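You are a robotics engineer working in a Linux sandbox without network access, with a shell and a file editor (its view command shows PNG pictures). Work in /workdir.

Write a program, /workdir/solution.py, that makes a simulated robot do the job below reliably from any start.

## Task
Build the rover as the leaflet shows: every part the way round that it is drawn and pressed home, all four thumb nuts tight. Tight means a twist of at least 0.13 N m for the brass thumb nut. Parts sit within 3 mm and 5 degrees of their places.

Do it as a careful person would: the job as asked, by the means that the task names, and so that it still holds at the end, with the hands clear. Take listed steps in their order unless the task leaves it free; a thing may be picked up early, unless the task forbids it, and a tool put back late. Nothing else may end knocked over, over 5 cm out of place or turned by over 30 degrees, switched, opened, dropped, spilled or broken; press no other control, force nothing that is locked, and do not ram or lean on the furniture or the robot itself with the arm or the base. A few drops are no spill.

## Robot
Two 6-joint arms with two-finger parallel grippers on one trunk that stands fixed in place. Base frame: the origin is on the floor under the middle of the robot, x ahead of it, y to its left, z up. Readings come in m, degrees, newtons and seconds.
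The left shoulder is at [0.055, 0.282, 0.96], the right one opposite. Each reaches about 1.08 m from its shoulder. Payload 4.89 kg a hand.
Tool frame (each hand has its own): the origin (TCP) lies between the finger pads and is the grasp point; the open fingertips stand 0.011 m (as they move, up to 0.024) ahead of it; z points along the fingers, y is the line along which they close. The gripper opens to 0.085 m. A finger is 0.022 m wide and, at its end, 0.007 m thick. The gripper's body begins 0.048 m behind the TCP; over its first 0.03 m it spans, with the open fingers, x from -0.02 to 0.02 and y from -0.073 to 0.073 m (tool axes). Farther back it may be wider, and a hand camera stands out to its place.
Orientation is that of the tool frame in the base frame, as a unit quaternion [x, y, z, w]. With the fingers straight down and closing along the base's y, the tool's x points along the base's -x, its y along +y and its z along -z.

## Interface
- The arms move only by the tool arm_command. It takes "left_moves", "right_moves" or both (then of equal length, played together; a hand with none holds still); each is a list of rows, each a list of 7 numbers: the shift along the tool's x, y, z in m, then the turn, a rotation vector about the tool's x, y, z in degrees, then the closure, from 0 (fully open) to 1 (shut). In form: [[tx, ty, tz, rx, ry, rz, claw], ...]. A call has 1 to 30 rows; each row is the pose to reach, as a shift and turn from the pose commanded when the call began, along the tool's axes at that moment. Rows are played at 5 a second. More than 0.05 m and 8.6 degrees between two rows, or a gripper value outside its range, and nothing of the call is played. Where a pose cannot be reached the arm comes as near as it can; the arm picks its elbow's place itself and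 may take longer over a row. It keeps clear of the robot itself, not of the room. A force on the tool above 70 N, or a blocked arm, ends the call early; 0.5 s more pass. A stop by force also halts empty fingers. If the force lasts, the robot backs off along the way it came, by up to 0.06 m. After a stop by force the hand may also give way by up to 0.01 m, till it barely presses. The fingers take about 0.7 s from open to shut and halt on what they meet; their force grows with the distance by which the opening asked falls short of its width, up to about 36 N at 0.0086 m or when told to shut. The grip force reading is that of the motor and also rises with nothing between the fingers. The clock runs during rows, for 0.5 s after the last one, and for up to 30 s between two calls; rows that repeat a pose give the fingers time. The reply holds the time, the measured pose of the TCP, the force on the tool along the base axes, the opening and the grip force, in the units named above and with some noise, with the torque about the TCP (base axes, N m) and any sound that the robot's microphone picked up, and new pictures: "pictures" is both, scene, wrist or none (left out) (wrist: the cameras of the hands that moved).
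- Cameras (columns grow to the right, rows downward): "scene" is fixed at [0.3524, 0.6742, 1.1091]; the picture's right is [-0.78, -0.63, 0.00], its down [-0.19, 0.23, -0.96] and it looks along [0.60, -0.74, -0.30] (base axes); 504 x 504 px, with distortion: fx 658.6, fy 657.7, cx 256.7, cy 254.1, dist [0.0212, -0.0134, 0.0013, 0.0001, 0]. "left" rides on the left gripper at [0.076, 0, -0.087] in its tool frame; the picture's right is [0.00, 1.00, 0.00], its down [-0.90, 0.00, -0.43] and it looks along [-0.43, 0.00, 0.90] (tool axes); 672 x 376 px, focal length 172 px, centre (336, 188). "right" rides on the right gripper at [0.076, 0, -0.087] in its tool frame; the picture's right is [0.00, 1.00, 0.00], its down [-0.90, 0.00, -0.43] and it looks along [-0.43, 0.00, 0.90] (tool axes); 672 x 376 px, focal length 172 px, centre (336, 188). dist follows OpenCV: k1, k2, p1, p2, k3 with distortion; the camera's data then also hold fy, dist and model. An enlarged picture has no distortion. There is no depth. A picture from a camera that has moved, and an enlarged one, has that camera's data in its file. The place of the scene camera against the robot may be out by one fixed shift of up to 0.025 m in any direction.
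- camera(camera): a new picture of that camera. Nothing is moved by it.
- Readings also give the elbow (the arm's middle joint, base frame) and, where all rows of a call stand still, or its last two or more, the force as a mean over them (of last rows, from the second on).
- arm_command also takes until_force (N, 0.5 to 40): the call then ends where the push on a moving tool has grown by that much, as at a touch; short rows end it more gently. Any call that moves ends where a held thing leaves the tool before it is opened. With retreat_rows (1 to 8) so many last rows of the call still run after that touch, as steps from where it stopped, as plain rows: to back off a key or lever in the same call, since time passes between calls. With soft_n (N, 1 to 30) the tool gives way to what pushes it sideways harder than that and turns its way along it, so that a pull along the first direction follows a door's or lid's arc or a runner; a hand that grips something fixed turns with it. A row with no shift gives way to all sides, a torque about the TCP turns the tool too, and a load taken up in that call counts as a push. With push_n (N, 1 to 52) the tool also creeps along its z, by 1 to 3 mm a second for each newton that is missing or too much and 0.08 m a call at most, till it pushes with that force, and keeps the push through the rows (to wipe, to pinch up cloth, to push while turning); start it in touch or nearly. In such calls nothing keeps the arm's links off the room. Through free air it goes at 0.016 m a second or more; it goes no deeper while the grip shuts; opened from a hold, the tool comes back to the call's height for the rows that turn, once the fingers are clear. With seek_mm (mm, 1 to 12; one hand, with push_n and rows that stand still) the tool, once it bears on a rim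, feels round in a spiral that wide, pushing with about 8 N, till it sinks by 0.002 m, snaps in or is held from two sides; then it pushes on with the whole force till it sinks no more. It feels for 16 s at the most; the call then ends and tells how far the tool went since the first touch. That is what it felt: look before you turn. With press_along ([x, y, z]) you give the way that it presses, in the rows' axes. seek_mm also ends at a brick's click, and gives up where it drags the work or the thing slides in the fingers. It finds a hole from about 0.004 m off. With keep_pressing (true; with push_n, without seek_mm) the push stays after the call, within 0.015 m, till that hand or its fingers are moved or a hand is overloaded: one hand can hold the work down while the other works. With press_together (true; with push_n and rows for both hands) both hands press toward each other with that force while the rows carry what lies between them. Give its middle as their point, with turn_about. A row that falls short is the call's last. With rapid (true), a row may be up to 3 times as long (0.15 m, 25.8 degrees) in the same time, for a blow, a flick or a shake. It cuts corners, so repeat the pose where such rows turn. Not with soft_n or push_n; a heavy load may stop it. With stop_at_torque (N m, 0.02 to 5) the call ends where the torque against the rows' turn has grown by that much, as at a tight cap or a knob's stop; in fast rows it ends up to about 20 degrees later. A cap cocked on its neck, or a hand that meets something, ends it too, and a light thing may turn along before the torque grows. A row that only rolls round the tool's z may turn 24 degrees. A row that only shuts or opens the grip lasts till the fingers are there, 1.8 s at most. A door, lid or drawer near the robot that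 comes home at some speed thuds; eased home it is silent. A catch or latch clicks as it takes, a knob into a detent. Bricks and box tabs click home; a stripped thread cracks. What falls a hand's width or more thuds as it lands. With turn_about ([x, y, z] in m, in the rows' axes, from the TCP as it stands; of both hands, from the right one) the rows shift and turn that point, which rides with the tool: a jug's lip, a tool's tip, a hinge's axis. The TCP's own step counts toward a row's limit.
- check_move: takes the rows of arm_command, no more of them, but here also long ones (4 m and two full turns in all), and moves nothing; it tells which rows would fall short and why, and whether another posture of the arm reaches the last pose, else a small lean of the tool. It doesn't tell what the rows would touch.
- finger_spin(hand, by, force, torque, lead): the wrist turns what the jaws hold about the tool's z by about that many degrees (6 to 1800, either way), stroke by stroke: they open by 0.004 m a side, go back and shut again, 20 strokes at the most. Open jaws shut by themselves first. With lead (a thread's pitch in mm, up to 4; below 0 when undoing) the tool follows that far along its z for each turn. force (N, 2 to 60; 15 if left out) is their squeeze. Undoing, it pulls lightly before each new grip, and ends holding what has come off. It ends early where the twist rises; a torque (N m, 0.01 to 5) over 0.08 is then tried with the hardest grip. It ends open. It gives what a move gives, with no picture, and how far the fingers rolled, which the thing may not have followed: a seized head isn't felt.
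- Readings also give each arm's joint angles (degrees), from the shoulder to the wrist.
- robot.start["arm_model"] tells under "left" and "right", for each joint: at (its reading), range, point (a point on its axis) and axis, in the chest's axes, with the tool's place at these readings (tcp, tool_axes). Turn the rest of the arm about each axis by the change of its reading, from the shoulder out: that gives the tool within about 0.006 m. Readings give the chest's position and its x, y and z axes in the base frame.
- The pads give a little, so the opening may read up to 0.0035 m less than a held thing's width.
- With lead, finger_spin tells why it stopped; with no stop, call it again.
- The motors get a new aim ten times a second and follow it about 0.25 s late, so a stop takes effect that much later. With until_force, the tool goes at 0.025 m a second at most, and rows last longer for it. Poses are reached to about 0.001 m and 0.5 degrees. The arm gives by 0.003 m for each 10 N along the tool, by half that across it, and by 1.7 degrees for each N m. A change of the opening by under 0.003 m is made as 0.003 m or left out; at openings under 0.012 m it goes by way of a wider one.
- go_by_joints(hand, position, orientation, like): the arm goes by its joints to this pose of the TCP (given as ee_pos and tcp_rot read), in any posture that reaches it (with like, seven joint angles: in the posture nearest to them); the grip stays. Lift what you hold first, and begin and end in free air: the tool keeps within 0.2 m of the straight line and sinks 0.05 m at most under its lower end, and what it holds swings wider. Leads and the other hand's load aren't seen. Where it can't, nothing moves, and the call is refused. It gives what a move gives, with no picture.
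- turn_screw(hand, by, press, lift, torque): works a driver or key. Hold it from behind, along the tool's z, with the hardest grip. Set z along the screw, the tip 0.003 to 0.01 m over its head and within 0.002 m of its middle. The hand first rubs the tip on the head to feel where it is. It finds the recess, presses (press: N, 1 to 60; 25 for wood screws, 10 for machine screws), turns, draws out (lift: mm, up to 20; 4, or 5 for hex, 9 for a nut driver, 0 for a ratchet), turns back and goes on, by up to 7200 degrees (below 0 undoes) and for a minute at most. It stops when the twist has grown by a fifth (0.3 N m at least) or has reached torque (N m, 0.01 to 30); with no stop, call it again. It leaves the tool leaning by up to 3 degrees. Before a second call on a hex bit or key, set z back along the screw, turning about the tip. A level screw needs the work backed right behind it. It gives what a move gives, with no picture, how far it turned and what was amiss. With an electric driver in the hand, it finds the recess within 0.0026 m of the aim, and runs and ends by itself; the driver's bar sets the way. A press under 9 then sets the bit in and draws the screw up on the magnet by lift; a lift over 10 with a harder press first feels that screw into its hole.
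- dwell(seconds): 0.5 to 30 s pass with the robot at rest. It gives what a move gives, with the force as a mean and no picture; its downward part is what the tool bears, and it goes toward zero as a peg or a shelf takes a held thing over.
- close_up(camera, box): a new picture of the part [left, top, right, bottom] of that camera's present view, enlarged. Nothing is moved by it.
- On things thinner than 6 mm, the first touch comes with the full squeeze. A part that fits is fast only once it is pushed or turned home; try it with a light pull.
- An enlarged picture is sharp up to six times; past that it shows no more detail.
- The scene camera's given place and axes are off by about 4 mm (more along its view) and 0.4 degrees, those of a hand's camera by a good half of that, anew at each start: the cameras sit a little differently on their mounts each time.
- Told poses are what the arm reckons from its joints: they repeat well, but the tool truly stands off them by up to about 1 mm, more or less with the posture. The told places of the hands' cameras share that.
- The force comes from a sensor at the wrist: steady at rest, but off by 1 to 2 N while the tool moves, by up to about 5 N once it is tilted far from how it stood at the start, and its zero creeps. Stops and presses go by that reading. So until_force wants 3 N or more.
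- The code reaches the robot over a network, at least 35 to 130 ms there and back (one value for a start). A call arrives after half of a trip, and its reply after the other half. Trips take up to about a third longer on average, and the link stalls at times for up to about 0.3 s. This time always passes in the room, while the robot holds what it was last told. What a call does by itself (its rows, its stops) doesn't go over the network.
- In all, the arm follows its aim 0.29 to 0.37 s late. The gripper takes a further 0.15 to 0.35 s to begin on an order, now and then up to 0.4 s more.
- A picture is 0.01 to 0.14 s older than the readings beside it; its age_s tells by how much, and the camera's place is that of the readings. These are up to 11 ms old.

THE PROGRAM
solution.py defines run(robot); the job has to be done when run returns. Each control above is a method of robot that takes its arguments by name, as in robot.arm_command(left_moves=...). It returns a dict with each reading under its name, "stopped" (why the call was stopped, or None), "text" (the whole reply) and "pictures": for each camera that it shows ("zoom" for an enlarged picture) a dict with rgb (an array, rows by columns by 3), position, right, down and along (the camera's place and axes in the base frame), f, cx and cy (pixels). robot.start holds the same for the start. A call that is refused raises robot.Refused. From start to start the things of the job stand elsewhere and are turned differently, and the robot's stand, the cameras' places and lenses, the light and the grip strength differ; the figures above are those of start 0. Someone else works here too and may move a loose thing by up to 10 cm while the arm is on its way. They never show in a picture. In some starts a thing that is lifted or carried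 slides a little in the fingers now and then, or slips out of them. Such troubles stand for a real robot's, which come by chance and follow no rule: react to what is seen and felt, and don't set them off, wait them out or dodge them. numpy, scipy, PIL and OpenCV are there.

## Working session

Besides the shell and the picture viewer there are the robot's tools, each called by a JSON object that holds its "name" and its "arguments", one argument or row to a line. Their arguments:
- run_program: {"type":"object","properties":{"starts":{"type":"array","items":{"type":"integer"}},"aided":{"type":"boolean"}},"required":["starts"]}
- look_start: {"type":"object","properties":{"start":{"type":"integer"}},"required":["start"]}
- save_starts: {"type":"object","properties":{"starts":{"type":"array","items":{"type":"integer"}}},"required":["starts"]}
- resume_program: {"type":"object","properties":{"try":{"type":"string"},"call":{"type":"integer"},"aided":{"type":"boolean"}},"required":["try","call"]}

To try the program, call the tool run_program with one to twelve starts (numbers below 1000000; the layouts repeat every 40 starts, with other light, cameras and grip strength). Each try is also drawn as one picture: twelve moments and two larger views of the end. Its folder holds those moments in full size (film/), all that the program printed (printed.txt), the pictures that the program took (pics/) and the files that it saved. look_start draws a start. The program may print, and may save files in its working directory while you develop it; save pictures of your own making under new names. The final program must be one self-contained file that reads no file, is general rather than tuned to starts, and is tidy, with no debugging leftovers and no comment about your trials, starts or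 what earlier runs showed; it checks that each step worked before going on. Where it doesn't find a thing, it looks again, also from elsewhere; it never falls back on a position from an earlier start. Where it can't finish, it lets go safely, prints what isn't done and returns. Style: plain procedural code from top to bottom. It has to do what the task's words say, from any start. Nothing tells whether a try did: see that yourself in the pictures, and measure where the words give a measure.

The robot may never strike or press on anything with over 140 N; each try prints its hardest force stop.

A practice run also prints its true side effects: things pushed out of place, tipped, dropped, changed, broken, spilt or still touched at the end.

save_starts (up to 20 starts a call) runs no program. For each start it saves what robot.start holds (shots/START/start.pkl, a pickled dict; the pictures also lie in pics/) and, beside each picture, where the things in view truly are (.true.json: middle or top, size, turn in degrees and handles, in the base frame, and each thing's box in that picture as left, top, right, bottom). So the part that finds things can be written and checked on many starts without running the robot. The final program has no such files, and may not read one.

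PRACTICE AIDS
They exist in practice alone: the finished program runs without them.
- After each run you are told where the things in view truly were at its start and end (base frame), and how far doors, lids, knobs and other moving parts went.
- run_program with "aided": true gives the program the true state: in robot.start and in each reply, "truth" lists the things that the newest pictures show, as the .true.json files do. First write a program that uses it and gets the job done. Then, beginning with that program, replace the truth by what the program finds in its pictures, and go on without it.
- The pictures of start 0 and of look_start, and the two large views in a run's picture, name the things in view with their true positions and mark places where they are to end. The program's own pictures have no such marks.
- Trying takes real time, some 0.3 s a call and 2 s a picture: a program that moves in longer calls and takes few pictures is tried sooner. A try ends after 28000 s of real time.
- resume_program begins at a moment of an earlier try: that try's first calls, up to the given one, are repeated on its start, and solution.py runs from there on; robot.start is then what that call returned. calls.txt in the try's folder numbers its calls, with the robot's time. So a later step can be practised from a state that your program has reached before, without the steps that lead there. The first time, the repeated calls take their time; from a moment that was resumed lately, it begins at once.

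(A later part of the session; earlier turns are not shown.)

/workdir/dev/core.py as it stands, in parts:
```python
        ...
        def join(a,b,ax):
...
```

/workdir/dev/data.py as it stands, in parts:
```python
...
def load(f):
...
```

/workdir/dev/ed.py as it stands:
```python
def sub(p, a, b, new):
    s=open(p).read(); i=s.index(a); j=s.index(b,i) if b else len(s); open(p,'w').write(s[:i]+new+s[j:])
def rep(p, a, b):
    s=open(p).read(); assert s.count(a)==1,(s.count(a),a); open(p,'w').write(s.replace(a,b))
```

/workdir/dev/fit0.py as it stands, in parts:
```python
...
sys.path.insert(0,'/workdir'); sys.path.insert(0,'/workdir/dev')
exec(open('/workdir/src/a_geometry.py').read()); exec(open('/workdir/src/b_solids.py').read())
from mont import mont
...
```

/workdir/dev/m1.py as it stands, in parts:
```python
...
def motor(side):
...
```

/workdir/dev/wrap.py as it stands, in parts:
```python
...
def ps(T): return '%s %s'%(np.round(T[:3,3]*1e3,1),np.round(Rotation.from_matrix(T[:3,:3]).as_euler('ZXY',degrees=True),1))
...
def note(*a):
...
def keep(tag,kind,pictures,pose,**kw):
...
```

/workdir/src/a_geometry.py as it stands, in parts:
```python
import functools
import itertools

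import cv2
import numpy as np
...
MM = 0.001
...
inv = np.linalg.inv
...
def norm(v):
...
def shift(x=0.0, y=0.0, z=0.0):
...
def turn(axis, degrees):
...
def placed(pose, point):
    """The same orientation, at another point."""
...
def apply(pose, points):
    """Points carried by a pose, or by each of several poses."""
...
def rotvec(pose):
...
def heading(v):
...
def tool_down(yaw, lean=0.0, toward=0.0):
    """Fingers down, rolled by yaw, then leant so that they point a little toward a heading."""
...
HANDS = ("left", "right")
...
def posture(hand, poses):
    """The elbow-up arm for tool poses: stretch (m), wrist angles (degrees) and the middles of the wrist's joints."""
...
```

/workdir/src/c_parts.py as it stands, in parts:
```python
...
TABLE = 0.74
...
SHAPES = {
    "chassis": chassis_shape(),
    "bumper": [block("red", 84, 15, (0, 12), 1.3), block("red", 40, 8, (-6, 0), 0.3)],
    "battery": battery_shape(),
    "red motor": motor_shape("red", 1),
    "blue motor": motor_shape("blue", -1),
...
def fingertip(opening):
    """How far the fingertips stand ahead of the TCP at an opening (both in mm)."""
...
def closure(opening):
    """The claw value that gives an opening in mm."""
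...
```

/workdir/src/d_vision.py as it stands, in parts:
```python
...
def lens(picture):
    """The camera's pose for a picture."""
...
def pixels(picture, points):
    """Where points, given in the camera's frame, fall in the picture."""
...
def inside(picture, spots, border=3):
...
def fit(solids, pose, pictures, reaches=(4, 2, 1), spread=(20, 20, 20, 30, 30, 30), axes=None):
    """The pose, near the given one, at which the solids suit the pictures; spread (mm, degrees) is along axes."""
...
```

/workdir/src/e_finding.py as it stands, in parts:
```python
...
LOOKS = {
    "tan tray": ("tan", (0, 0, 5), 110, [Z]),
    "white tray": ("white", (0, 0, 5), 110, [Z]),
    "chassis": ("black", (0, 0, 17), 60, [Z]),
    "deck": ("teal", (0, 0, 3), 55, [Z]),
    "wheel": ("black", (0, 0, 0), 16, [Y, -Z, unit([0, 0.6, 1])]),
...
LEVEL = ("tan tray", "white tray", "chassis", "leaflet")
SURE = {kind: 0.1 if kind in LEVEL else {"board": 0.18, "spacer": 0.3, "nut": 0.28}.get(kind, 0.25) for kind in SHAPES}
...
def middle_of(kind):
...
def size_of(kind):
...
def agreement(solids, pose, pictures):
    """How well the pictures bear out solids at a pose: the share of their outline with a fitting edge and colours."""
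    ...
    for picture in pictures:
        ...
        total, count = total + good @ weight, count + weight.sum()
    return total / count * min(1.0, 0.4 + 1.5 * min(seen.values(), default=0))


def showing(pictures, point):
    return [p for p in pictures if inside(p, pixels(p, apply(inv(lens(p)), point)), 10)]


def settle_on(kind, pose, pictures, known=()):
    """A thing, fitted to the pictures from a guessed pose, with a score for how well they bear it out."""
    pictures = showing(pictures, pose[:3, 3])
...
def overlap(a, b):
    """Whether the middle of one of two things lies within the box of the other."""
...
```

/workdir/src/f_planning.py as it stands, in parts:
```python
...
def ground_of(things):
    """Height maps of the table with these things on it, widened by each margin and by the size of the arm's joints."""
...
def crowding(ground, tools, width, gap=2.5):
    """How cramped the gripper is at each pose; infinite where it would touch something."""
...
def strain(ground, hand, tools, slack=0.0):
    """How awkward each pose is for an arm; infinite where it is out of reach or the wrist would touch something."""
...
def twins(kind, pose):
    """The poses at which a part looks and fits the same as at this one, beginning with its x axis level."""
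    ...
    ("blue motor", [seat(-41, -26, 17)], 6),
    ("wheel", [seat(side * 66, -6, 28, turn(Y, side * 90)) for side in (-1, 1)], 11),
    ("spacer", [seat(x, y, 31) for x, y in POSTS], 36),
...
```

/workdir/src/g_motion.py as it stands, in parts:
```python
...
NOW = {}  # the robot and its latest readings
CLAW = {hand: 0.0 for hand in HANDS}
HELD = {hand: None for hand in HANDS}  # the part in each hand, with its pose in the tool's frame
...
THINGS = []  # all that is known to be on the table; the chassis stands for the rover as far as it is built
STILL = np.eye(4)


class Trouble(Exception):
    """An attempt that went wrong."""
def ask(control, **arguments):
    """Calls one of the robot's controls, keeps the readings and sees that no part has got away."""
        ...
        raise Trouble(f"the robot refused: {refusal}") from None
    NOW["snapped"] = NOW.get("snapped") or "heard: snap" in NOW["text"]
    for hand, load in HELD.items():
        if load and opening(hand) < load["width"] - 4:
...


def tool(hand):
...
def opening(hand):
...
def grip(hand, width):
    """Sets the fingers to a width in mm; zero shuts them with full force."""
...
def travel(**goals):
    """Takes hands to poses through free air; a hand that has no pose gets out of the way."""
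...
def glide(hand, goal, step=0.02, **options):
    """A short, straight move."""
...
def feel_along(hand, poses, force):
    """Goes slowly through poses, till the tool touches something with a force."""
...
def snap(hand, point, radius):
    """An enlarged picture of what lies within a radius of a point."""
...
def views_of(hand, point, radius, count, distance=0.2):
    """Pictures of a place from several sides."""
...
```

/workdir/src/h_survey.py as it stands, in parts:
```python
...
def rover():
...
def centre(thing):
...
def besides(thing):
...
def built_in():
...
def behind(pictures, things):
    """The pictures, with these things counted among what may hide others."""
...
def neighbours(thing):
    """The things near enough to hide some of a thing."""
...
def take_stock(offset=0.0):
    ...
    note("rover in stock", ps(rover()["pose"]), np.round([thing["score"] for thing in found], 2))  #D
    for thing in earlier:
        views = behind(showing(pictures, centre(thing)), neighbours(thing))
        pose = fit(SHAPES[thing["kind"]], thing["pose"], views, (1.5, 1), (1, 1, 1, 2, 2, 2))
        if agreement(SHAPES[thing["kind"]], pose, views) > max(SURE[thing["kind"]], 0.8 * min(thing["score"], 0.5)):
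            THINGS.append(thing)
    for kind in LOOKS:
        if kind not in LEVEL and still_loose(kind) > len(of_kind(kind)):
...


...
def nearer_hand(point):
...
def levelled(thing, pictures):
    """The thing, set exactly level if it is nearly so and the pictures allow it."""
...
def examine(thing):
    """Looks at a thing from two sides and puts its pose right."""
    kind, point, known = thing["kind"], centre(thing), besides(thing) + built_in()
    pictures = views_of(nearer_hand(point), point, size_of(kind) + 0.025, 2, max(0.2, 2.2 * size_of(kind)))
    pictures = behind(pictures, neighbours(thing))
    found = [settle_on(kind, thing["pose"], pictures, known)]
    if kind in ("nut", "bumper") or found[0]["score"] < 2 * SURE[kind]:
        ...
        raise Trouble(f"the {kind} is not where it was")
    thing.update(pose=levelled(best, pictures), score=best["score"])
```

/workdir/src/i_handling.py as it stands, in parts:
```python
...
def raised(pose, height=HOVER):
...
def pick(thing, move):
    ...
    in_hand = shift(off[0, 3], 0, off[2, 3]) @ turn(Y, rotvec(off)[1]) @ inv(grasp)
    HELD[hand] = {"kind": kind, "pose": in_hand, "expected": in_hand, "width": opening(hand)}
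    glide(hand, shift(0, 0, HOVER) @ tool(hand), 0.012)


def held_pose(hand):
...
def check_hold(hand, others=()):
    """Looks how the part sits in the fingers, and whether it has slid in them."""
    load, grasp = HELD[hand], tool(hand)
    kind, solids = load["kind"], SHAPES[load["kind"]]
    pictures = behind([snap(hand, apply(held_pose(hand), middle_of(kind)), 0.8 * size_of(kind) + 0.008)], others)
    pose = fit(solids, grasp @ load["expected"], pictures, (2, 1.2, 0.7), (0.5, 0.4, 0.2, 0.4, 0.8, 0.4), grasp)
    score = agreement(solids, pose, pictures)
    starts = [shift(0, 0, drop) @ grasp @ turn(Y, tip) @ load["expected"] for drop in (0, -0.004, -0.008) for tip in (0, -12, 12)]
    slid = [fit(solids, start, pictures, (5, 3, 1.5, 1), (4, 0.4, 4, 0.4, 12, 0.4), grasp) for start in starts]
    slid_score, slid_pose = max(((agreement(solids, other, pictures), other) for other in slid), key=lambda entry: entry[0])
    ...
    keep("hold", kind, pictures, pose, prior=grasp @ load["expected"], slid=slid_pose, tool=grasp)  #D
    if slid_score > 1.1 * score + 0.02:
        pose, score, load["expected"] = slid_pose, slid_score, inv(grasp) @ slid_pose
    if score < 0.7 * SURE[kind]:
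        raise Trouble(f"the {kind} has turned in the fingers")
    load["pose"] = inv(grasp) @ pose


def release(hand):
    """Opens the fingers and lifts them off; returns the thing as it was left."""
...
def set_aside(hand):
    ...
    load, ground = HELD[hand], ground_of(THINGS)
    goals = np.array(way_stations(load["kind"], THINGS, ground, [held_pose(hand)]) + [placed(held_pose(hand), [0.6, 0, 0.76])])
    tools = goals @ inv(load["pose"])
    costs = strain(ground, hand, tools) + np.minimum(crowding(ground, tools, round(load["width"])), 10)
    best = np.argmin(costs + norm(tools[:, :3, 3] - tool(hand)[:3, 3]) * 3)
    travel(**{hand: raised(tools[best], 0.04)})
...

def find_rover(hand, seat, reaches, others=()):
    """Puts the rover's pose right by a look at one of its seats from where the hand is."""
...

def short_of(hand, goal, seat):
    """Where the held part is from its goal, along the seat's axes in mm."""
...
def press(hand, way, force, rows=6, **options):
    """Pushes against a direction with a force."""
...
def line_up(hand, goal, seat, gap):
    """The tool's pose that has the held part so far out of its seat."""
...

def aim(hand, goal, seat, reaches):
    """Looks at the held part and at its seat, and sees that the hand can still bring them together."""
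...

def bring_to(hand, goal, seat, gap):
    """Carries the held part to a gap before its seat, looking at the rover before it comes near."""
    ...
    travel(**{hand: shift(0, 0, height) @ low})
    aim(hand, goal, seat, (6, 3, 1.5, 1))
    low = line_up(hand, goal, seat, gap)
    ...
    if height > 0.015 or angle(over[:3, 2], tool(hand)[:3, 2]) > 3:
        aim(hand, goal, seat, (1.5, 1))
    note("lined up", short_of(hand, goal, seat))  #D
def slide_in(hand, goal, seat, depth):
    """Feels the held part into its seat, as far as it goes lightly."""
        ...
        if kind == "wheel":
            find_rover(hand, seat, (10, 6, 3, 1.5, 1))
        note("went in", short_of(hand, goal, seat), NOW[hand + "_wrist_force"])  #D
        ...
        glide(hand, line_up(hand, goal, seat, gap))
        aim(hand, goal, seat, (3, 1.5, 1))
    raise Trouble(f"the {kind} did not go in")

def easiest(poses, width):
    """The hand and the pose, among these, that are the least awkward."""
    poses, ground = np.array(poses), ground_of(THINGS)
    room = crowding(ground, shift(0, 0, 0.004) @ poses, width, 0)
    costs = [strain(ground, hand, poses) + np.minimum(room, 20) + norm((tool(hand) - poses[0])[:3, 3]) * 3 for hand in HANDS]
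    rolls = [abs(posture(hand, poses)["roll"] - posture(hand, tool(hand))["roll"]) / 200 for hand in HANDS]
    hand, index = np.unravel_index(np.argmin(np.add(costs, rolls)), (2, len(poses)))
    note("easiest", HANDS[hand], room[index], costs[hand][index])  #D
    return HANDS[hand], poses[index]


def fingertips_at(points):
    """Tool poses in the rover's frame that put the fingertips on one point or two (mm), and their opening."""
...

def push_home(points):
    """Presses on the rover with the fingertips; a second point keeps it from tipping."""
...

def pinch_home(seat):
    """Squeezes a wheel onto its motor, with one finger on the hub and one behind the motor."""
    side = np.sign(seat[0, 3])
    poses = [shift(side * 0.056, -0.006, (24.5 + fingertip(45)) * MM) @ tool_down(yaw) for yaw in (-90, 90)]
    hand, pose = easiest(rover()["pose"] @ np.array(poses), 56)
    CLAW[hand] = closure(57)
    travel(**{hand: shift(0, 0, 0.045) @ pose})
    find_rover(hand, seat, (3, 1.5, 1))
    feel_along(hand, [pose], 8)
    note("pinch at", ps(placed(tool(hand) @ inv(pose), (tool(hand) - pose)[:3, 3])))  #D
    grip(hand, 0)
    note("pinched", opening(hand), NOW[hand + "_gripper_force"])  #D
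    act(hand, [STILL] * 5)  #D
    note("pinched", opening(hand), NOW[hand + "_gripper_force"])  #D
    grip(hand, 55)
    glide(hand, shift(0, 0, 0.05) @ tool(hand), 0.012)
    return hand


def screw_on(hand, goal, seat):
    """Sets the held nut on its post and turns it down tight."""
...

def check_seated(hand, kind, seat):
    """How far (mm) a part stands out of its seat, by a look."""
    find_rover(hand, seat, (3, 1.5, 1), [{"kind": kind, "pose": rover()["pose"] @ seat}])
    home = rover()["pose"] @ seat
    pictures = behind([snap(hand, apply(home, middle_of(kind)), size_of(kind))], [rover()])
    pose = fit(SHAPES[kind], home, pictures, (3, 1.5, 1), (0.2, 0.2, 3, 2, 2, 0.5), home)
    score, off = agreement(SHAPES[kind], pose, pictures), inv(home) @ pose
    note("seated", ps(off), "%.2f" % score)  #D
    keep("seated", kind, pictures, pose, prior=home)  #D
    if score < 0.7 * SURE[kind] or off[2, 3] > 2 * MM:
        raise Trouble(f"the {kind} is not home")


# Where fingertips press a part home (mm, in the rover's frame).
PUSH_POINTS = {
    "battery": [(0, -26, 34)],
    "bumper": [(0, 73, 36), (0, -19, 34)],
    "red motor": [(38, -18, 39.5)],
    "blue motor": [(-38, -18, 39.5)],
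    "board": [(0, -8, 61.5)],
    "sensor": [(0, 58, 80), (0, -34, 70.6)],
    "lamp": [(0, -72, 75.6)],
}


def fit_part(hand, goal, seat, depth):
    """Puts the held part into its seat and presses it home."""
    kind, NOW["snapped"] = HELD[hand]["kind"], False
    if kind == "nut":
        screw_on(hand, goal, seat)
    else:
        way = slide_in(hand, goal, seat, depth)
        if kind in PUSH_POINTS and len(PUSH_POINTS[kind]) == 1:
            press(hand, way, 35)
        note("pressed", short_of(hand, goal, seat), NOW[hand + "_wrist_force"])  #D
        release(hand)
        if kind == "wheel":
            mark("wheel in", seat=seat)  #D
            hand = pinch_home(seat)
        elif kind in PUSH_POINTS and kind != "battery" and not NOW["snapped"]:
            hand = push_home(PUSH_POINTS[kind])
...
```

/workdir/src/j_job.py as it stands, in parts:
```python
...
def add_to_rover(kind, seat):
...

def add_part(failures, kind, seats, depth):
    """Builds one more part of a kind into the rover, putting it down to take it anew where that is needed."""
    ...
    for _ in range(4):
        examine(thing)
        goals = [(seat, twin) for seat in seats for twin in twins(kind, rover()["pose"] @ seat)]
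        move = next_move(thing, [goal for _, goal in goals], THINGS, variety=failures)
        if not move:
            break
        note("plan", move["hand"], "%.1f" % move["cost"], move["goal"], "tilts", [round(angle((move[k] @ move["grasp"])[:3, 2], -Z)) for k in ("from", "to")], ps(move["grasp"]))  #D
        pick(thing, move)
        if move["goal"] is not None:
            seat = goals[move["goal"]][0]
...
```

View /workdir/tmp/a.png

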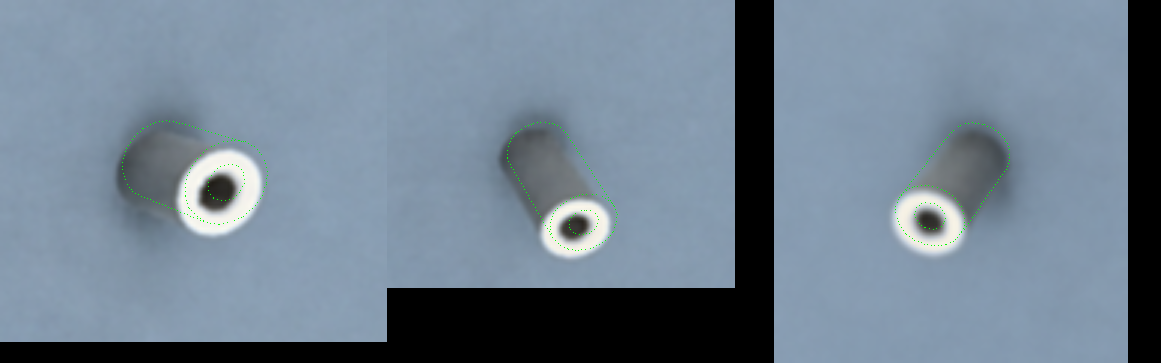

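```bash
cd /workdir; python - <<'E'
import sys; sys.path.insert(0,'dev')
from ed import *
p='src/g_motion.py'
rep(p,'''    NOW["snapped"] = NOW.get("snapped") or "heard: snap" in NOW["text"]
''','''    SOUNDS.extend(re.findall("snap|pop", " ".join(re.findall("heard:.*", NOW["text"]))))
''')
rep(p,'''STILL = np.eye(4)
''','''SOUNDS = []  # the snaps and pops of the catches, in the order heard
STILL = np.eye(4)
''')
rep('src/a_geometry.py','import itertools\n','import itertools\nimport re\n')
p='src/e_finding.py'
rep(p,"min(seen.values(), default=0))","min(seen.values(), default=1))")
rep(p,'''def showing(pictures, point):
    return [p for p in pictures if inside(p, pixels(p, apply(inv(lens(p)), point)), 10)]
''','''def showing(pictures, point):
    """The pictures that show a point, of the one hand that sees it best."""
    shown = [p for p in pictures if inside(p, pixels(p, apply(inv(lens(p)), point)), 10)]
    views = [[p for p in shown if p["hand"] == hand] for hand in HANDS]
    return max(views, key=lambda some: sum(norm(lens(p)[:3, 3] - point) ** -3 for p in some))
''')
p='src/h_survey.py'
sub(p,'''    for thing in earlier:''','''    for kind in LOOKS:''','''    for thing in earlier:
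        again = settle_on(thing["kind"], thing["pose"], pictures, THINGS)
        if again["score"] > 1.1 * SURE[thing["kind"]] and not any(overlap(again, other) for other in THINGS + built_in()):
            THINGS.append(again)
''')
rep(p,'''    thing.update(pose=levelled(best, pictures), score=best["score"])
''','''    thing.update(pose=levelled(best, pictures), score=best["score"])
    for other in neighbours(thing):
        if other is not rover():
            spread = (2, 2, 0.001, 0.001, 0.001, 0.5) if other["kind"] in LEVEL else (1.5, 1.5, 1.5, 1, 1, 1)
            other["pose"] = fit(SHAPES[other["kind"]], other["pose"], behind(views, [thing]), (3, 2, 1), spread)
''')
rep(p,'''    pictures = views_of(nearer_hand(point), point, size_of(kind) + 0.025, 2, max(0.2, 2.2 * size_of(kind)))
    pictures = behind(pictures, neighbours(thing))
''','''    views = views_of(nearer_hand(point), point, size_of(kind) + 0.025, 2, max(0.2, 2.2 * size_of(kind)))
    pictures = behind(views, neighbours(thing))
''')

p='src/i_handling.py'
rep(p,'''    kind, solids = load["kind"], SHAPES[load["kind"]]
''','''    kind = load["kind"]
    solids = [{**solid, "colour": solid["colour"].replace("white", "steel")} for solid in SHAPES[kind]]  # the hand shades it
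''')
rep(p,"(2, 1.2, 0.7), (0.5, 0.4, 0.2, 0.4, 0.8, 0.4), grasp)","(3, 2, 1.2, 0.7), (0.5, 1.5, 0.2, 0.4, 0.8, 0.4), grasp)")
rep(p,"(4, 0.4, 4, 0.4, 12, 0.4)","(4, 1.5, 4, 0.4, 12, 0.4)")
rep(p,'''"expected": in_hand, "width": opening(hand)}''','''"expected": in_hand, "width": opening(hand), "from": pose}''')
rep(p,'''[held_pose(hand)]) + [placed(held_pose(hand), [0.6, 0, 0.76])])''','''[held_pose(hand)]) + [load["from"]])''')
rep(p,'''np.argmin(costs + norm(tools[:, :3, 3] - tool(hand)[:3, 3]) * 3)''','''np.argmin(np.minimum(costs, 100) + norm(goals[:, :3, 3] - load["from"][:3, 3]) * 3)''')
sub(p,'def find_rover(','def short_of(','''def find_rover(hand, seat, others=()):
    """Puts the rover's pose right by a look at one of its seats from where the hand is."""
    others = [{"kind": HELD[hand]["kind"], "pose": held_pose(hand)}] if HELD[hand] else others
    last = placed(rover()["pose"], [*rover()["pose"][:2, 3], TABLE])
    pictures = behind([snap(hand, apply(last, seat[:3, 3]), 0.06)], others)
    found = []
    for x, y in ((0, 0), (3, 0), (-3, 0), (0, 4), (0, -4), (9, 0), (-9, 0), (15, 0), (-15, 0)):
        if len(found) < 3 or max(score for score, _ in found) < 0.45:
            pose = fit(SHAPES["chassis"], last @ shift(x * MM, y * MM), pictures, (6, 3, 1.5, 1), (5, 5, 0.4, 0.15, 0.15, 3))
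            found.append((agreement(SHAPES["chassis"], pose, pictures), pose))
    score, pose = max(found, key=lambda entry: entry[0])
    note("rover", ps(pose), "%.2f" % score)  #D
    keep("rover", "chassis", pictures, pose, prior=rover()["pose"], others=list(others))  #D
    if score < 0.2:
        raise Trouble("the rover is not where it was")
    rover()["pose"] = placed(turn(Z, heading(pose[:3, 0])), pose[:3, 3])


''')
sub(p,'def aim(','def bring_to(','''def aim(hand, goal, seat):
    """Looks at the held part and at its seat, and sees that the hand can still bring them together."""
    slid = check_hold(hand, [rover()])
    find_rover(hand, seat)
    ground, last = ground_of(THINGS), line_up(hand, goal, seat, 0.003)[None]
    if slid and strain(ground, hand, last, 1.0)[0] + crowding(ground, last, round(HELD[hand]["width"]), 0)[0] == np.inf:
        raise Trouble(f"the {HELD[hand]['kind']} cannot be put in as it is held")


''')
rep(p,'''    if slid_score > 1.1 * score + 0.02:
        pose,''','''    has_slid = slid_score > 1.1 * score + 0.02
    if has_slid:
        pose,''')
rep(p,'''    load["pose"] = inv(grasp) @ pose
''','''    load["pose"] = inv(grasp) @ pose
    return has_slid
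''')
s=open(p).read()
s=s.replace("aim(hand, goal, seat, (6, 3, 1.5, 1))","aim(hand, goal, seat)").replace("aim(hand, goal, seat, (1.5, 1))","aim(hand, goal, seat)").replace("aim(hand, goal, seat, (3, 1.5, 1))","aim(hand, goal, seat)")
s=s.replace("find_rover(hand, seat, (10, 6, 3, 1.5, 1))","find_rover(hand, seat)").replace("find_rover(hand, seat, (3, 1.5, 1))","find_rover(hand, seat)").replace("find_rover(hand, seat, (3, 1.5, 1), ","find_rover(hand, seat, ")
open(p,'w').write(s)
sub(p,'def pinch_home(','def screw_on(','''def pinch_home(seat):
    """Squeezes a wheel onto its motor, with one finger on the hub and one behind the motor."""
    side = np.sign(seat[0, 3])
    poses = np.array([shift(side * 0.056, -0.006, (24.5 + fingertip(45)) * MM) @ tool_down(yaw) for yaw in (-90, 90)])
    hand, pose = easiest(poses, 56)
    CLAW[hand] = closure(57)
    travel(**{hand: shift(0, 0, 0.045) @ rover()["pose"] @ pose})
    find_rover(hand, seat)
    feel_along(hand, [shift(0, 0, height) @ rover()["pose"] @ pose for height in (0.036, 0)], 8)
    note("pinch at", ps(inv(rover()["pose"] @ pose) @ tool(hand)))  #D
    if norm((tool(hand) - rover()["pose"] @ pose)[:3, 3]) < 4 * MM:
        grip(hand, 0)
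    note("pinched", opening(hand), NOW[hand + "_gripper_force"])  #D
    grip(hand, 57)
    glide(hand, shift(0, 0, 0.05) @ tool(hand), 0.012)
    return hand


''')
sub(p,'def easiest(','def fingertips_at(','''def easiest(poses, width):
    """The hand and the pose, among these in the rover's frame, that are the least awkward."""
    tools, ground = rover()["pose"] @ np.array(poses), ground_of(THINGS)
    room = crowding(ground, shift(0, 0, 0.006) @ tools, width, 0)
    costs = [strain(ground, hand, tools) + np.minimum(room, 20) + norm((tool(hand) - tools[0])[:3, 3]) * 3 for hand in HANDS]
    rolls = [abs(posture(hand, tools)["roll"] - posture(hand, tool(hand))["roll"]) / 200 for hand in HANDS]
    hand, index = np.unravel_index(np.argmin(np.add(costs, rolls)), (2, len(poses)))
    note("easiest", HANDS[hand], room[index], costs[hand][index])  #D
    return HANDS[hand], poses[index]


''')
sub(p,'def push_home(','def pinch_home(','''def press_and_ease(hand, way, force):
    press(hand, way, force, 8)
    note("pressed at", ps(inv(rover()["pose"]) @ tool(hand)))  #D
    press(hand, way, 2, 4)


def push_home(points):
    """Presses on the rover with the fingertips; a second point keeps it from tipping."""
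    poses, width = fingertips_at(points)
    hand, pose = easiest(poses, width)
    pose = rover()["pose"] @ pose
    CLAW[hand] = closure(width)
    travel(**{hand: shift(0, 0, 0.015) @ pose})
    feel_along(hand, [shift(0, 0, 0.003) @ pose], 8)
    press(hand, Z, 52 if width else 45, 10)
    note("pushed", ps(placed(tool(hand) @ inv(pose), (tool(hand) - pose)[:3, 3])))  #D
    glide(hand, shift(0, 0, 0.06) @ tool(hand))
    return hand


''')
sub(p,'def check_seated(','','''def check_seated(hand, kind, seat):
    """Looks whether a part sits in its seat."""
    find_rover(hand, seat, [{"kind": kind, "pose": rover()["pose"] @ seat}])
    home = rover()["pose"] @ seat
    pictures = behind([snap(hand, apply(home, middle_of(kind)), size_of(kind))], [rover()])
    pose = fit(SHAPES[kind], home, pictures, (3, 1.5, 1), (0.4, 0.4, 3, 2, 2, 0.5), home)
    score, off = agreement(SHAPES[kind], pose, pictures), inv(home) @ pose
    note("seated", ps(off), "%.2f" % score, SOUNDS)  #D
    keep("seated", kind, pictures, pose, prior=home)  #D
    if SOUNDS[-1:] != ["snap"] and (score < 0.7 * SURE[kind] or off[2, 3] > 2.5 * MM):
        raise Trouble(f"the {kind} is not home")


# Where fingertips press a part home (mm, in the rover's frame).
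PUSH_POINTS = {
    "battery": [(0, -26, 34)],
    "bumper": [(0, 72, 34), (0, -20, 34)],
    "red motor": [(36, -18, 39.5)],
    "blue motor": [(-36, -18, 39.5)],
    "board": [(0, -8, 61.5)],
    "sensor": [(0, 58, 78), (0, -34, 70.6)],
    "lamp": [(0, -72, 75.6)],
}


def secure(hand, kind, seat):
    """Presses a part that is in its seat home, till its catch is heard to take."""
    for _ in range(2):
        if SOUNDS[-1:] != ["snap"] and kind == "wheel":
            hand = pinch_home(seat)
        elif SOUNDS[-1:] != ["snap"] and kind in PUSH_POINTS and kind != "battery":
            hand = push_home(PUSH_POINTS[kind])
    check_seated(hand, kind, seat)


def fit_part(hand, goal, seat, depth):
    """Puts the held part into its seat."""
    kind = HELD[hand]["kind"]
    SOUNDS.clear()
    if kind == "nut":
        screw_on(hand, goal, seat)
    else:
        way = slide_in(hand, goal, seat, depth)
        if kind in PUSH_POINTS and len(PUSH_POINTS[kind]) == 1:
            press_and_ease(hand, way, 35)
        note("pressed", short_of(hand, goal, seat), NOW[hand + "_wrist_force"])  #D
        release(hand)
    secure(hand, kind, seat)
''')
rep('src/f_planning.py',"seat(side * 66, -6, 28,","seat(side * 66, -6, 28.4,")
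p='src/j_job.py'
rep(p,'''        examine(thing)
        goals =''','''        examine(thing)
        for seat in seats:
            if lies_in(thing, seat, depth):
                THINGS[:] = besides(thing)
                SOUNDS.clear()
                secure(nearer_hand(centre(thing)), kind, seat)
                return add_to_rover(kind, seat)
        goals =''')
rep(p,'''def add_part(''','''def lies_in(thing, seat, depth):
    """Whether a part is in a seat already, if not yet home."""
    offs = [inv(rover()["pose"] @ seat) @ twin for twin in twins(thing["kind"], thing["pose"])]
    return any(norm(off[:2, 3]) < 3 * MM and abs(off[2, 3]) < min(depth - 1, 6) * MM and norm(rotvec(off)) < 12 for off in offs)


def add_part(''')
E
grep MARK runs/022_start6/log.txt | tail -22 | head -8;  grep MARK runs/022_start34/log.txt | grep wheel
```

```text
 210 c154 === MARK blue motor cpu 47 real 357
 228 c164 === MARK held cpu 48 real 381
 239 c175 === MARK wheel in cpu 49 real 405
 255 c185 === MARK wheel cpu 50 real 436
 272 c195 === MARK held cpu 51 real 459
 287 c211 === MARK wheel in cpu 53 real 496
 304 c221 === MARK wheel cpu 54 real 523
 345 c231 === MARK held cpu 80 real 598
 317 c233 === MARK wheel in cpu 65 real 576
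 335 c243 === MARK wheel cpu 65 real 604
 366 c264 === MARK wheel in cpu 70 real 657
 384 c274 === MARK wheel cpu 70 real 685
```

```bash
cd /workdir; python dev/build.py sync runs/022_start34/state_274.pkl
```

```text
(no output)
```

{"name": "resume_program", "arguments": {
  "try": "022_start34",
  "call": 274
}}

```text
start 34: the program ran to its end; ended at 629 s after 120 calls; force stops 0; side effects: rv nut1 is still touched; picture: runs/023_start34/film.png
truly, at the start (base frame, m): rover chassis middle [0.649, 0.04, 0.767], turned -95.0 degrees; orange nine volt battery middle [0.543, 0.36, 0.753], turned -89.0 degrees; white spacer middle [0.758, 0.173, 0.754], turned -2.0 degrees; white spacer middle [0.541, 0.401, 0.759], turned 148.0 degrees; white spacer middle [0.604, 0.367, 0.759], turned -52.0 degrees; white spacer middle [0.49, 0.372, 0.759], turned 84.0 degrees; teal deck middle [0.712, 0.314, 0.764], turned 12.0 degrees; red-ended gear motor middle [0.529, 0.242, 0.756], turned -89.0 degrees; rover wheel middle [0.543, 0.283, 0.773], turned -91.0 degrees; blue-ended gear motor middle [0.592, -0.159, 0.756], turned -98.0 degrees; rover wheel middle [0.557, -0.208, 0.773], turned -92.0 degrees; red bumper middle [0.633, -0.09, 0.747], turned 15.0 degrees; brass thumb nut middle [0.716, -0.131, 0.751], turned -70.0 degrees; brass thumb nut middle [0.667, -0.216, 0.75], turned -62.0 degrees; brass thumb nut middle [0.718, -0.248, 0.75], turned 65.0 degrees; brass thumb nut middle [0.75, -0.304, 0.75], turned 171.0 degrees
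truly, at the end (base frame, m): rover chassis middle [0.609, 0.028, 0.767], turned -180.0 degrees; orange nine volt battery middle [0.61, 0.002, 0.765], turned -180.0 degrees; white spacer middle [0.646, 0.071, 0.771], turned 25.0 degrees; white spacer middle [0.573, -0.048, 0.771], turned 43.0 degrees; white spacer middle [0.647, -0.047, 0.771], turned 156.0 degrees; white spacer middle [0.572, 0.07, 0.771], turned 72.0 degrees; teal deck middle [0.609, 0.02, 0.792], turned -180.0 degrees; red-ended gear motor middle [0.651, 0.002, 0.768], turned -180.0 degrees; rover wheel middle [0.667, 0.022, 0.769], turned -86.0 degrees; blue-ended gear motor middle [0.569, 0.002, 0.768], turned -179.0 degrees; rover wheel middle [0.552, 0.022, 0.769], turned -89.0 degrees; red bumper middle [0.609, 0.104, 0.767], turned 0.0 degrees; brass thumb nut middle [0.716, -0.131, 0.751], turned -70.0 degrees; brass thumb nut middle [0.647, -0.048, 0.798], turned -44.0 degrees; brass thumb nut middle [0.718, -0.248, 0.75], turned 65.0 degrees; brass thumb nut middle [0.75, -0.304, 0.75], turned 171.0 degrees
move["to"], seat, depth)
    ~~~~~~~~^^^^^^^^^^^^^^^^^^^^^^^^^^^^^^^^^^^^^^^^^^^^^^^^^^^^^^^^^^^^^^
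  File "solution.py", line 1757, in fit_part
    screw_on(hand, goal, seat)
    ~~~~~~~~^^^^^^^^^^^^^^^^^^
  File "solution.py", line 1714, in screw_on
    raise SystemError("stop")
SystemError: stop
```

```bash
cd /workdir; cut -c1-210 runs/023_start34/log.txt | grep -v "^ *File\|^    " | grep -vE "pick |gripped|until_force': 6"
```

```text
 389 c278 examine spacer [756.8 171.6 757.3] [-16.2  -0.   -0.8] -> [758.  173.1 753.4] [-11.7   0.  180. ] [0.43 0.43 0.43]
 389 c278 plan left 2.5 189 tilts [0, 0] [  0.    0.  -16.9] [-90.   0.   0.]
 426 c284 === MARK held cpu 28 real 439
 429 c286 hold spacer [0.2 0.3 0. ] [-0.   0.1  0. ] 0.40 slid [ 0.7  0.3 -0.7] [-0.   0.1 -0.5] 0.41
 429 c287 rover [609.3  29.5 739.9] [-0.1  0.   0. ] 0.57
 431 c288 lined up [ 0.39 -0.24 41.01]
 433 c289   > arm_co {'left_moves': 5, 'until_force': 12} F[0.5, -1.6, -0.4] T[0.23, 0.06, 0.02] o13.6 
 433 c289 went in [-0.33  0.46 24.81] [0.5, -1.6, -0.4]
 435 c290   > arm_co {'left_moves': 6, 'until_force': 12} F[0.0, -1.3, 0.6] T[0.17, -0.02, 0.0] o13.6 
 435 c290 pressed [-0.63  0.46 -0.39] [0.0, -1.3, 0.6]
 438 c293 rover [609.2  29.4 740. ] [ 0.1 -0.  -0. ] 0.54
 438 c294 seated [-0.3  0.   0.3] [-0.  -0.7 -0.9] 0.31 []
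 440 c295 === MARK spacer cpu 30 real 461
 445 c299 examine spacer [491.6 372.4 761.2] [18.3 -0.2  0. ] -> [490.  372.6 759.2] [27.  0. -0.] [0.5 0.5 0.5]
 445 c299 plan left 2.4 138 tilts [0, 0] [  0.    0.  -21.9] [-90.   0.   0.]
 475 c305 === MARK held cpu 52 real 513
 478 c307 hold spacer [-0.4  0.6 -0. ] [-0.   0.2 -0.1] 0.40 slid [ 2.   0.2 -3.4] [ 0.   0.  -1.8] 0.41
 478 c308 rover [609.1  29.1 739.9] [0.1 0.  0.1] 0.40
 482 c309 lined up [-0.17  0.42 41.17]
 484 c310   > arm_co {'left_moves': 5, 'until_force': 12} F[0.8, -1.6, 0.8] T[0.24, 0.12, 0.01] o13.6 
 484 c310 went in [-0.47 -0.38 24.77] [0.8, -1.6, 0.8]
 486 c311   > arm_co {'left_moves': 6, 'until_force': 12} F[0.4, -1.4, 1.0] T[0.22, 0.05, 0.01] o13.6 
 486 c311 pressed [-0.47 -0.28 -0.03] [0.4, -1.4, 1.0]
 489 c314 rover [609.   28.8 739.9] [0.3 0.1 0.1] 0.29
 489 c315 seated [-0.2 -0.2  0.2] [ 0.   0.  -1.2] 0.31 []
 491 c316 === MARK spacer cpu 56 real 537
 496 c320 examine spacer [542.2 400.6 760.9] [24.  -0.5 -1. ] -> [540.7 400.9 759. ] [15.7  0.   0. ] [0.49 0.48 0.49]
 496 c320 plan left 2.8 24 tilts [0, 0] [  0.    0.  -21.9] [-90.   0.   0.]
 521 c326 === MARK held cpu 72 real 576
 525 c328 hold spacer [-0.7  0.2 -0.1] [ 0.   0.1 -0.1] 0.44 slid [ 0.3  0.2 -1.5] [-0.   0.1 -0.9] 0.45
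 525 c329 rover [609.5  28.7 740.1] [0.3 0.  0.1] 0.59
 528 c330 lined up [-0.39 -0.29 41.17]
 529 c331   > arm_co {'left_moves': 5, 'until_force': 12} F[0.0, -1.0, 0.1] T[0.16, 0.01, 0.03] o12.8 
 529 c331 went in [ 0.77  0.11 24.67] [0.0, -1.0, 0.1]
 531 c332   > arm_co {'left_moves': 6, 'until_force': 12} F[0.6, -2.1, 0.2] T[0.3, 0.11, 0.01] o12.8 
 531 c332 pressed [ 0.57  0.12 -0.03] [0.6, -2.1, 0.2]
 534 c335 rover [609.5  29.  740.1] [0.3 0.  0.1] 0.58
 534 c336 seated [0.3 0.2 0.3] [ 0. -1.  0.] 0.39 []
 536 c337 === MARK spacer cpu 74 real 598
 541 c341 examine spacer [604.7 367.  760.7] [-8.  -0.2  1.4] -> [604.  367.7 759.1] [1.9 0.  0. ] [0.5  0.51 0.51]
 541 c341 plan left 3.0 24 tilts [0, 0] [  0.    0.  -21.9] [-90.   0.   0.]
 559 c347 === MARK held cpu 85 real 627
 563 c349 hold spacer [ 0.  -0.1 -0. ] [ 0.   0.3 -0.1] 0.48 slid [ 0.6 -0.1 -0.7] [ 0.   0.2 -0.6] 0.49
 563 c350 rover [609.6  29.3 740. ] [ 0.2  0.1 -0. ] 0.60
 565 c351 lined up [-0.12  0.14 41.1 ]
 567 c352   > arm_co {'left_moves': 5, 'until_force': 12} F[0.3, -1.5, 0.3] T[0.24, 0.06, 0.01] o13.6 
 567 c352 went in [ 0.05  0.1  25.1 ] [0.3, -1.5, 0.3]
 569 c353   > arm_co {'left_moves': 6, 'until_force': 12} F[0.8, -1.5, 1.5] T[0.22, 0.08, 0.0] o13.6 
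 569 c353 pressed [ 0.05  0.2  -0.4 ] [0.8, -1.5, 1.5]
 572 c356 rover [609.4  29.4 740.2] [ 0.2  0.1 -0. ] 0.60
 572 c357 seated [-0.1  0.2  0.2] [ 0.  -0.9 -0. ] 0.43 []
 574 c358 === MARK spacer cpu 86 real 648
 579 c362 examine deck [711.8 313.8 756.8] [-168.    -0.2   -0.4] -> [712.2 314.5 756.9] [-167.9   -0.    -0. ] [0.59]
 579 c362 plan left 2.6 0 tilts [0, 0] [-0.  -2.  28.3] [-90.   0. 180.]
 588 c368 === MARK held cpu 88 real 665
 592 c370 hold deck [ 0.7 -0.2  0.1] [ 0.  -0.1 -1. ] 0.16 slid [ 0.  -0.   5.9] [ 0.1  0.  -0.9] 0.58
 592 c371 rover [609.2  28.7 740.6] [ 0.3 -0.   0. ] 0.74
 595 c372 lined up [ 0.09 -0.31 12.66]
 596 c373   > arm_co {'left_moves': 5, 'until_force': 12} F[1.3, -1.6, -1.1] T[0.24, 0.18, 0.02] o18.4 
 596 c373 went in [ 0.09 -0.31  0.16] [1.3, -1.6, -1.1]
 596 c373 pressed [ 0.09 -0.31  0.16] [1.3, -1.6, -1.1]
 600 c376 rover [609.2  28.7 740.7] [ 0.3 -0.   0. ] 0.27
 600 c377 seated [-0.3 -0.6 -1. ] [-0.1 -0.1  0.2] 0.60 []
 602 c378 === MARK deck cpu 91 real 687
 607 c382 examine nut [ 669.  -216.3  749. ] [-3.4  0.9 -4.9] -> [ 668.7 -216.7  744.8] [-0. -0. -0.] [0.54 0.55]
 607 c382 plan right 2.3 31 tilts [0, 0] [-0.   0.  27.4] [-90.   0. 180.]
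 621 c388 === MARK held cpu 95 real 711
 623 c390 hold nut [-0.  -0.5  0.2] [-0.   0.1 -0.3] 0.46 slid [-1.2 -0.5  1.5] [ 0.   0.1 -1.8] 0.47
 623 c391 rover [610.4  28.1 739.8] [ 0.6 -0.  -0. ] 0.42
 626 c392 lined up [-0.01 -0.23 10.44]
 627 c393 === MARK nut over cpu 97 real 722
 629 c394   > arm_co {'right_moves': 4, 'until_force': 8} F[-1.8, -1.5, 4.7] T[0.09, -0.07, 0.02] o19.6 
 629 c394 nut on [ 0.39 -0.23  4.04] [-1.8, -1.5, 4.7] [ 0.2 -0.5 28.1] [ -90.     0.4 -179.9]
 629 c394 Traceback (most recent call last):
SystemError: stop

 629 c394 END cpu 97 real 726
```

```bash
cd /workdir/dev; python kv.py 023_start34 360 400
```

```text
(no output)
```

View /workdir/tmp/a.png

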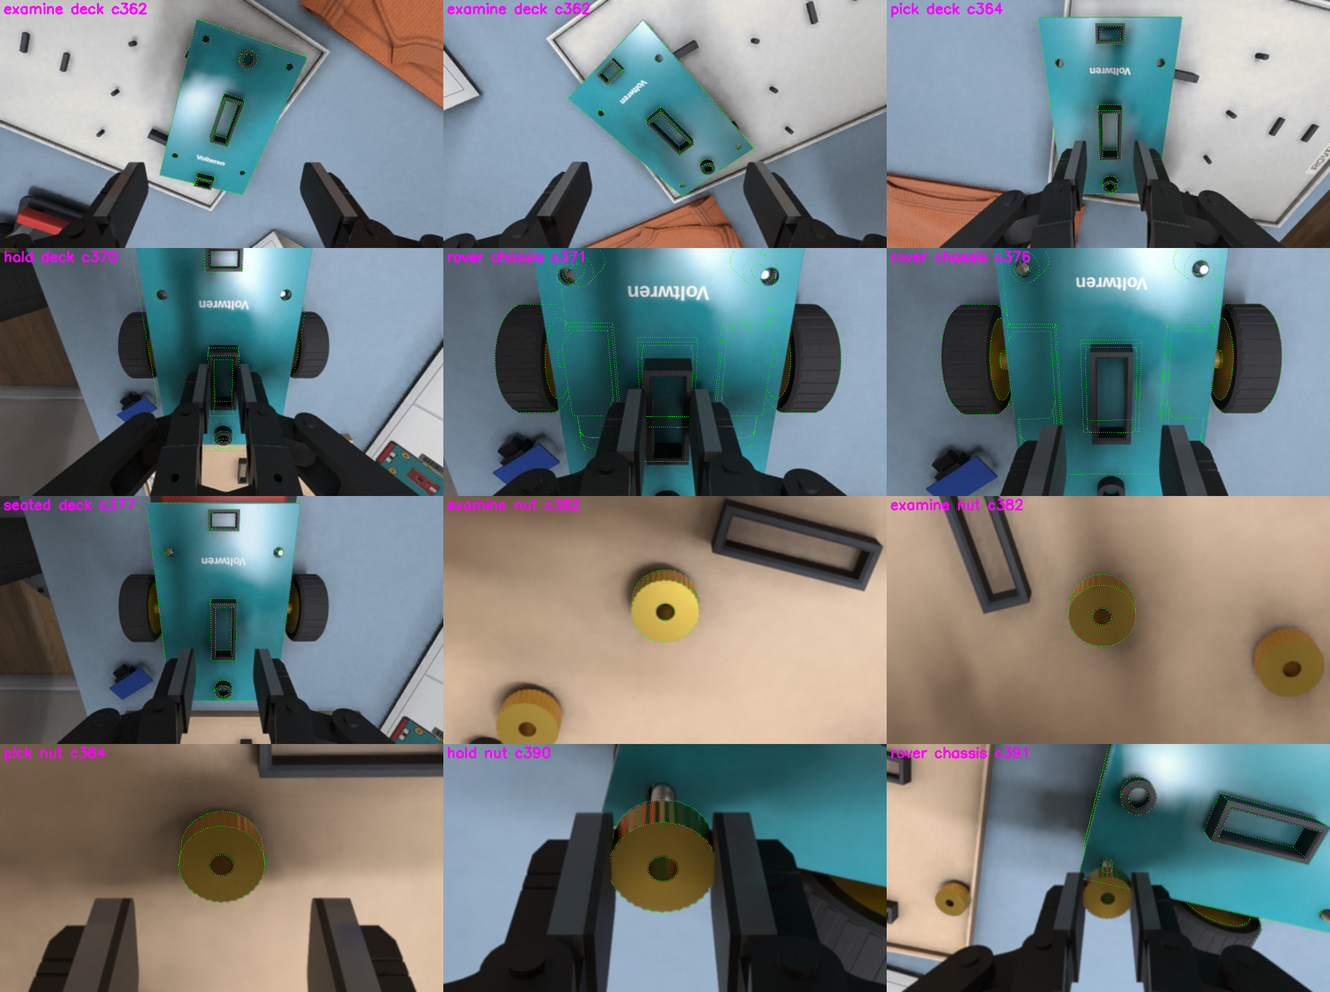

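```bash
cd /workdir
cat > dev/x1.py <<'E'
def experiment(hand,goal,seat):
    feel_along(hand, [line_up(hand, goal, seat, out * MM) for out in (8, 6, 4, 2)], 8)
    note("nut on", short_of(hand, goal, seat), NOW[hand + "_wrist_force"], ps(tool(hand)))
    for k in range(4):
        ask("finger_spin",hand=hand,by=720 if k==0 else 1800,lead=0.8,torque=0.2)
        note(ps(tool(hand)),NOW[hand+'_joint angles'],NOW['stopped'])
        if NOW['stopped'] or 'rose' in NOW['text']: break
    HELD[hand]=None; CLAW[hand]=closure(30)
    glide(hand,raised(tool(hand),0.045),0.012)
    check_seated(hand,'nut',seat)
E
python dev/build.py sync runs/023_start34/state_393.pkl dev/x1.py
```

```text
(no output)
```

{"name": "resume_program", "arguments": {
  "try": "023_start34",
  "call": 393
}}

```text
start 34: the program ran to its end; ended at 806 s after 6 calls; force stops 0; side effects: none; picture: runs/024_start34/film.png
truly, at the start (base frame, m): rover chassis middle [0.649, 0.04, 0.767], turned -95.0 degrees; orange nine volt battery middle [0.543, 0.36, 0.753], turned -89.0 degrees; white spacer middle [0.758, 0.173, 0.754], turned -2.0 degrees; white spacer middle [0.541, 0.401, 0.759], turned 148.0 degrees; white spacer middle [0.604, 0.367, 0.759], turned -52.0 degrees; white spacer middle [0.49, 0.372, 0.759], turned 84.0 degrees; teal deck middle [0.712, 0.314, 0.764], turned 12.0 degrees; red-ended gear motor middle [0.529, 0.242, 0.756], turned -89.0 degrees; rover wheel middle [0.543, 0.283, 0.773], turned -91.0 degrees; blue-ended gear motor middle [0.592, -0.159, 0.756], turned -98.0 degrees; rover wheel middle [0.557, -0.208, 0.773], turned -92.0 degrees; red bumper middle [0.633, -0.09, 0.747], turned 15.0 degrees; brass thumb nut middle [0.716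, -0.131, 0.751], turned -70.0 degrees; brass thumb nut middle [0.667, -0.216, 0.75], turned -62.0 degrees; brass thumb nut middle [0.718, -0.248, 0.75], turned 65.0 degrees; brass thumb nut middle [0.75, -0.304, 0.75], turned 171.0 degrees
truly, at the end (base frame, m): rover chassis middle [0.729, -0.046, 0.767], turned 61.0 degrees; orange nine volt battery middle [0.707, -0.033, 0.765], turned 61.0 degrees; white spacer middle [0.682, 0.024, 0.771], turned -77.0 degrees; white spacer middle [0.645, -0.041, 0.771], turned -2.0 degrees; white spacer middle [0.784, -0.034, 0.771], turned -47.0 degrees; teal deck middle [0.723, -0.042, 0.792], turned 61.0 degrees; red-ended gear motor middle [0.687, -0.069, 0.768], turned 60.0 degrees; rover wheel middle [0.696, -0.093, 0.769], turned 153.0 degrees; blue-ended gear motor middle [0.727, 0.003, 0.768], turned 61.0 degrees; rover wheel middle [0.752, 0.008, 0.769], turned 151.0 degrees; red bumper middle [0.796, -0.083, 0.767], turned -119.0 degrees; brass thumb nut middle [0.716, -0.131, 0.751], turned -69.0 degrees; brass thumb nut middle [0.645, -0.041, 0.793], turned -152.0 degrees; brass thumb nut middle [0.718, -0.248, 0.75], turned 65.0 degrees; red driver board middle [0.591, -0.358, 0.752], turned -71.0 degrees; range sensor middle [0.51, -0.066, 0.747], turned 35.0 degrees
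  find_rover(hand, seat, [{"kind": kind, "pose": rover()["pose"] @ seat}])
    ~~~~~~~~~~^^^^^^^^^^^^^^^^^^^^^^^^^^^^^^^^^^^^^^^^^^^^^^^^^^^^^^^^^^^^^^
  File "solution.py", line 1584, in find_rover
    raise Trouble("the rover is not where it was")
<run_path>.Trouble: the rover is not where it was
```

```bash
cd /workdir; cat runs/024_start34/log.txt | cut -c1-700
```

```text
 629 c394   > arm_co {'right_moves': 4, 'until_force': 8} F[-2.0, -1.2, 5.2] T[0.1, -0.06, 0.0] o19.6 
 629 c394 nut on [0.23 0.12 4.14] [-2.0, -1.2, 5.2] [648.7 -46.9 820. ] [  15.8    0.1 -179.5]
 681 c395   > finger {'hand': 'right', 'by': 720, 'lead': 0.8, 'torque': 0.2} F[-0.3, -1.3, 0.1] T[0.18, -0.05, -0.01] o29.2 fingers rolled: 720.0 | strokes: 6
 681 c395 [645.9 -46.9 819.7] [  15.5   -0.4 -179.4] [21.5, 38.8, 0.0, 86.9, 125.0, 90.3, 6.0] None
 746 c396   > finger {'hand': 'right', 'by': 1800, 'lead': 0.8, 'torque': 0.2} F[-0.5, -0.9, 0.4] T[0.15, -0.08, -0.01] o29.6 fingers rolled: 1050.0 | strokes: 7
 746 c396 [645.5 -48.2 818.2] [-134.5   -0.9  179.1] [21.1, 38.9, 0.0, 86.8, 124.5, 89.6, 155.7] None
 804 c397   > finger {'hand': 'right', 'by': 1800, 'lead': 0.8, 'torque': 0.2} F[-0.6, -1.2, -0.5] T[0.15, -0.09, 0.0] o29.2 fingers rolled: 476.0 | strokes: 7 | stopped: the twist at the wrist rose to the torque asked for
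 804 c397 [644.4 -48.2 818.3] [-99.4  -1.3 179.4] [21.3, 38.9, 0.0, 86.7, 124.1, 89.8, 120.7] the twist at the wrist rose to the torque asked for
 806 c399 rover [613.2  30.7 740. ] [-0.1 -0.  -0. ] 0.02
 806 c399 Traceback (most recent call last):
  File "solution.py", line 1930, in run
    NOW.update(robot.start,robot=Spy(robot),leaflet=ground_of(of_kind('leaflet'))); experiment(**extra)
                                                                                    ~~~~~~~~~~^^^^^^^^^
  File "solution.py", line 1945, in experiment
    check_seated(hand,'nut',seat)
    ~~~~~~~~~~~~^^^^^^^^^^^^^^^^^
  File "solution.py", line 1719, in check_seated
    find_rover(hand, seat, [{"kind": kind, "pose": rover()["pose"] @ seat}])
    ~~~~~~~~~~^^^^^^^^^^^^^^^^^^^^^^^^^^^^^^^^^^^^^^^^^^^^^^^^^^^^^^^^^^^^^^
  File "solution.py", line 1584, in find_rover
    raise Trouble("the rover is not where it was")
<run_path>.Trouble: the rover is not where it was

 806 c399 END cpu 2 real 542
```

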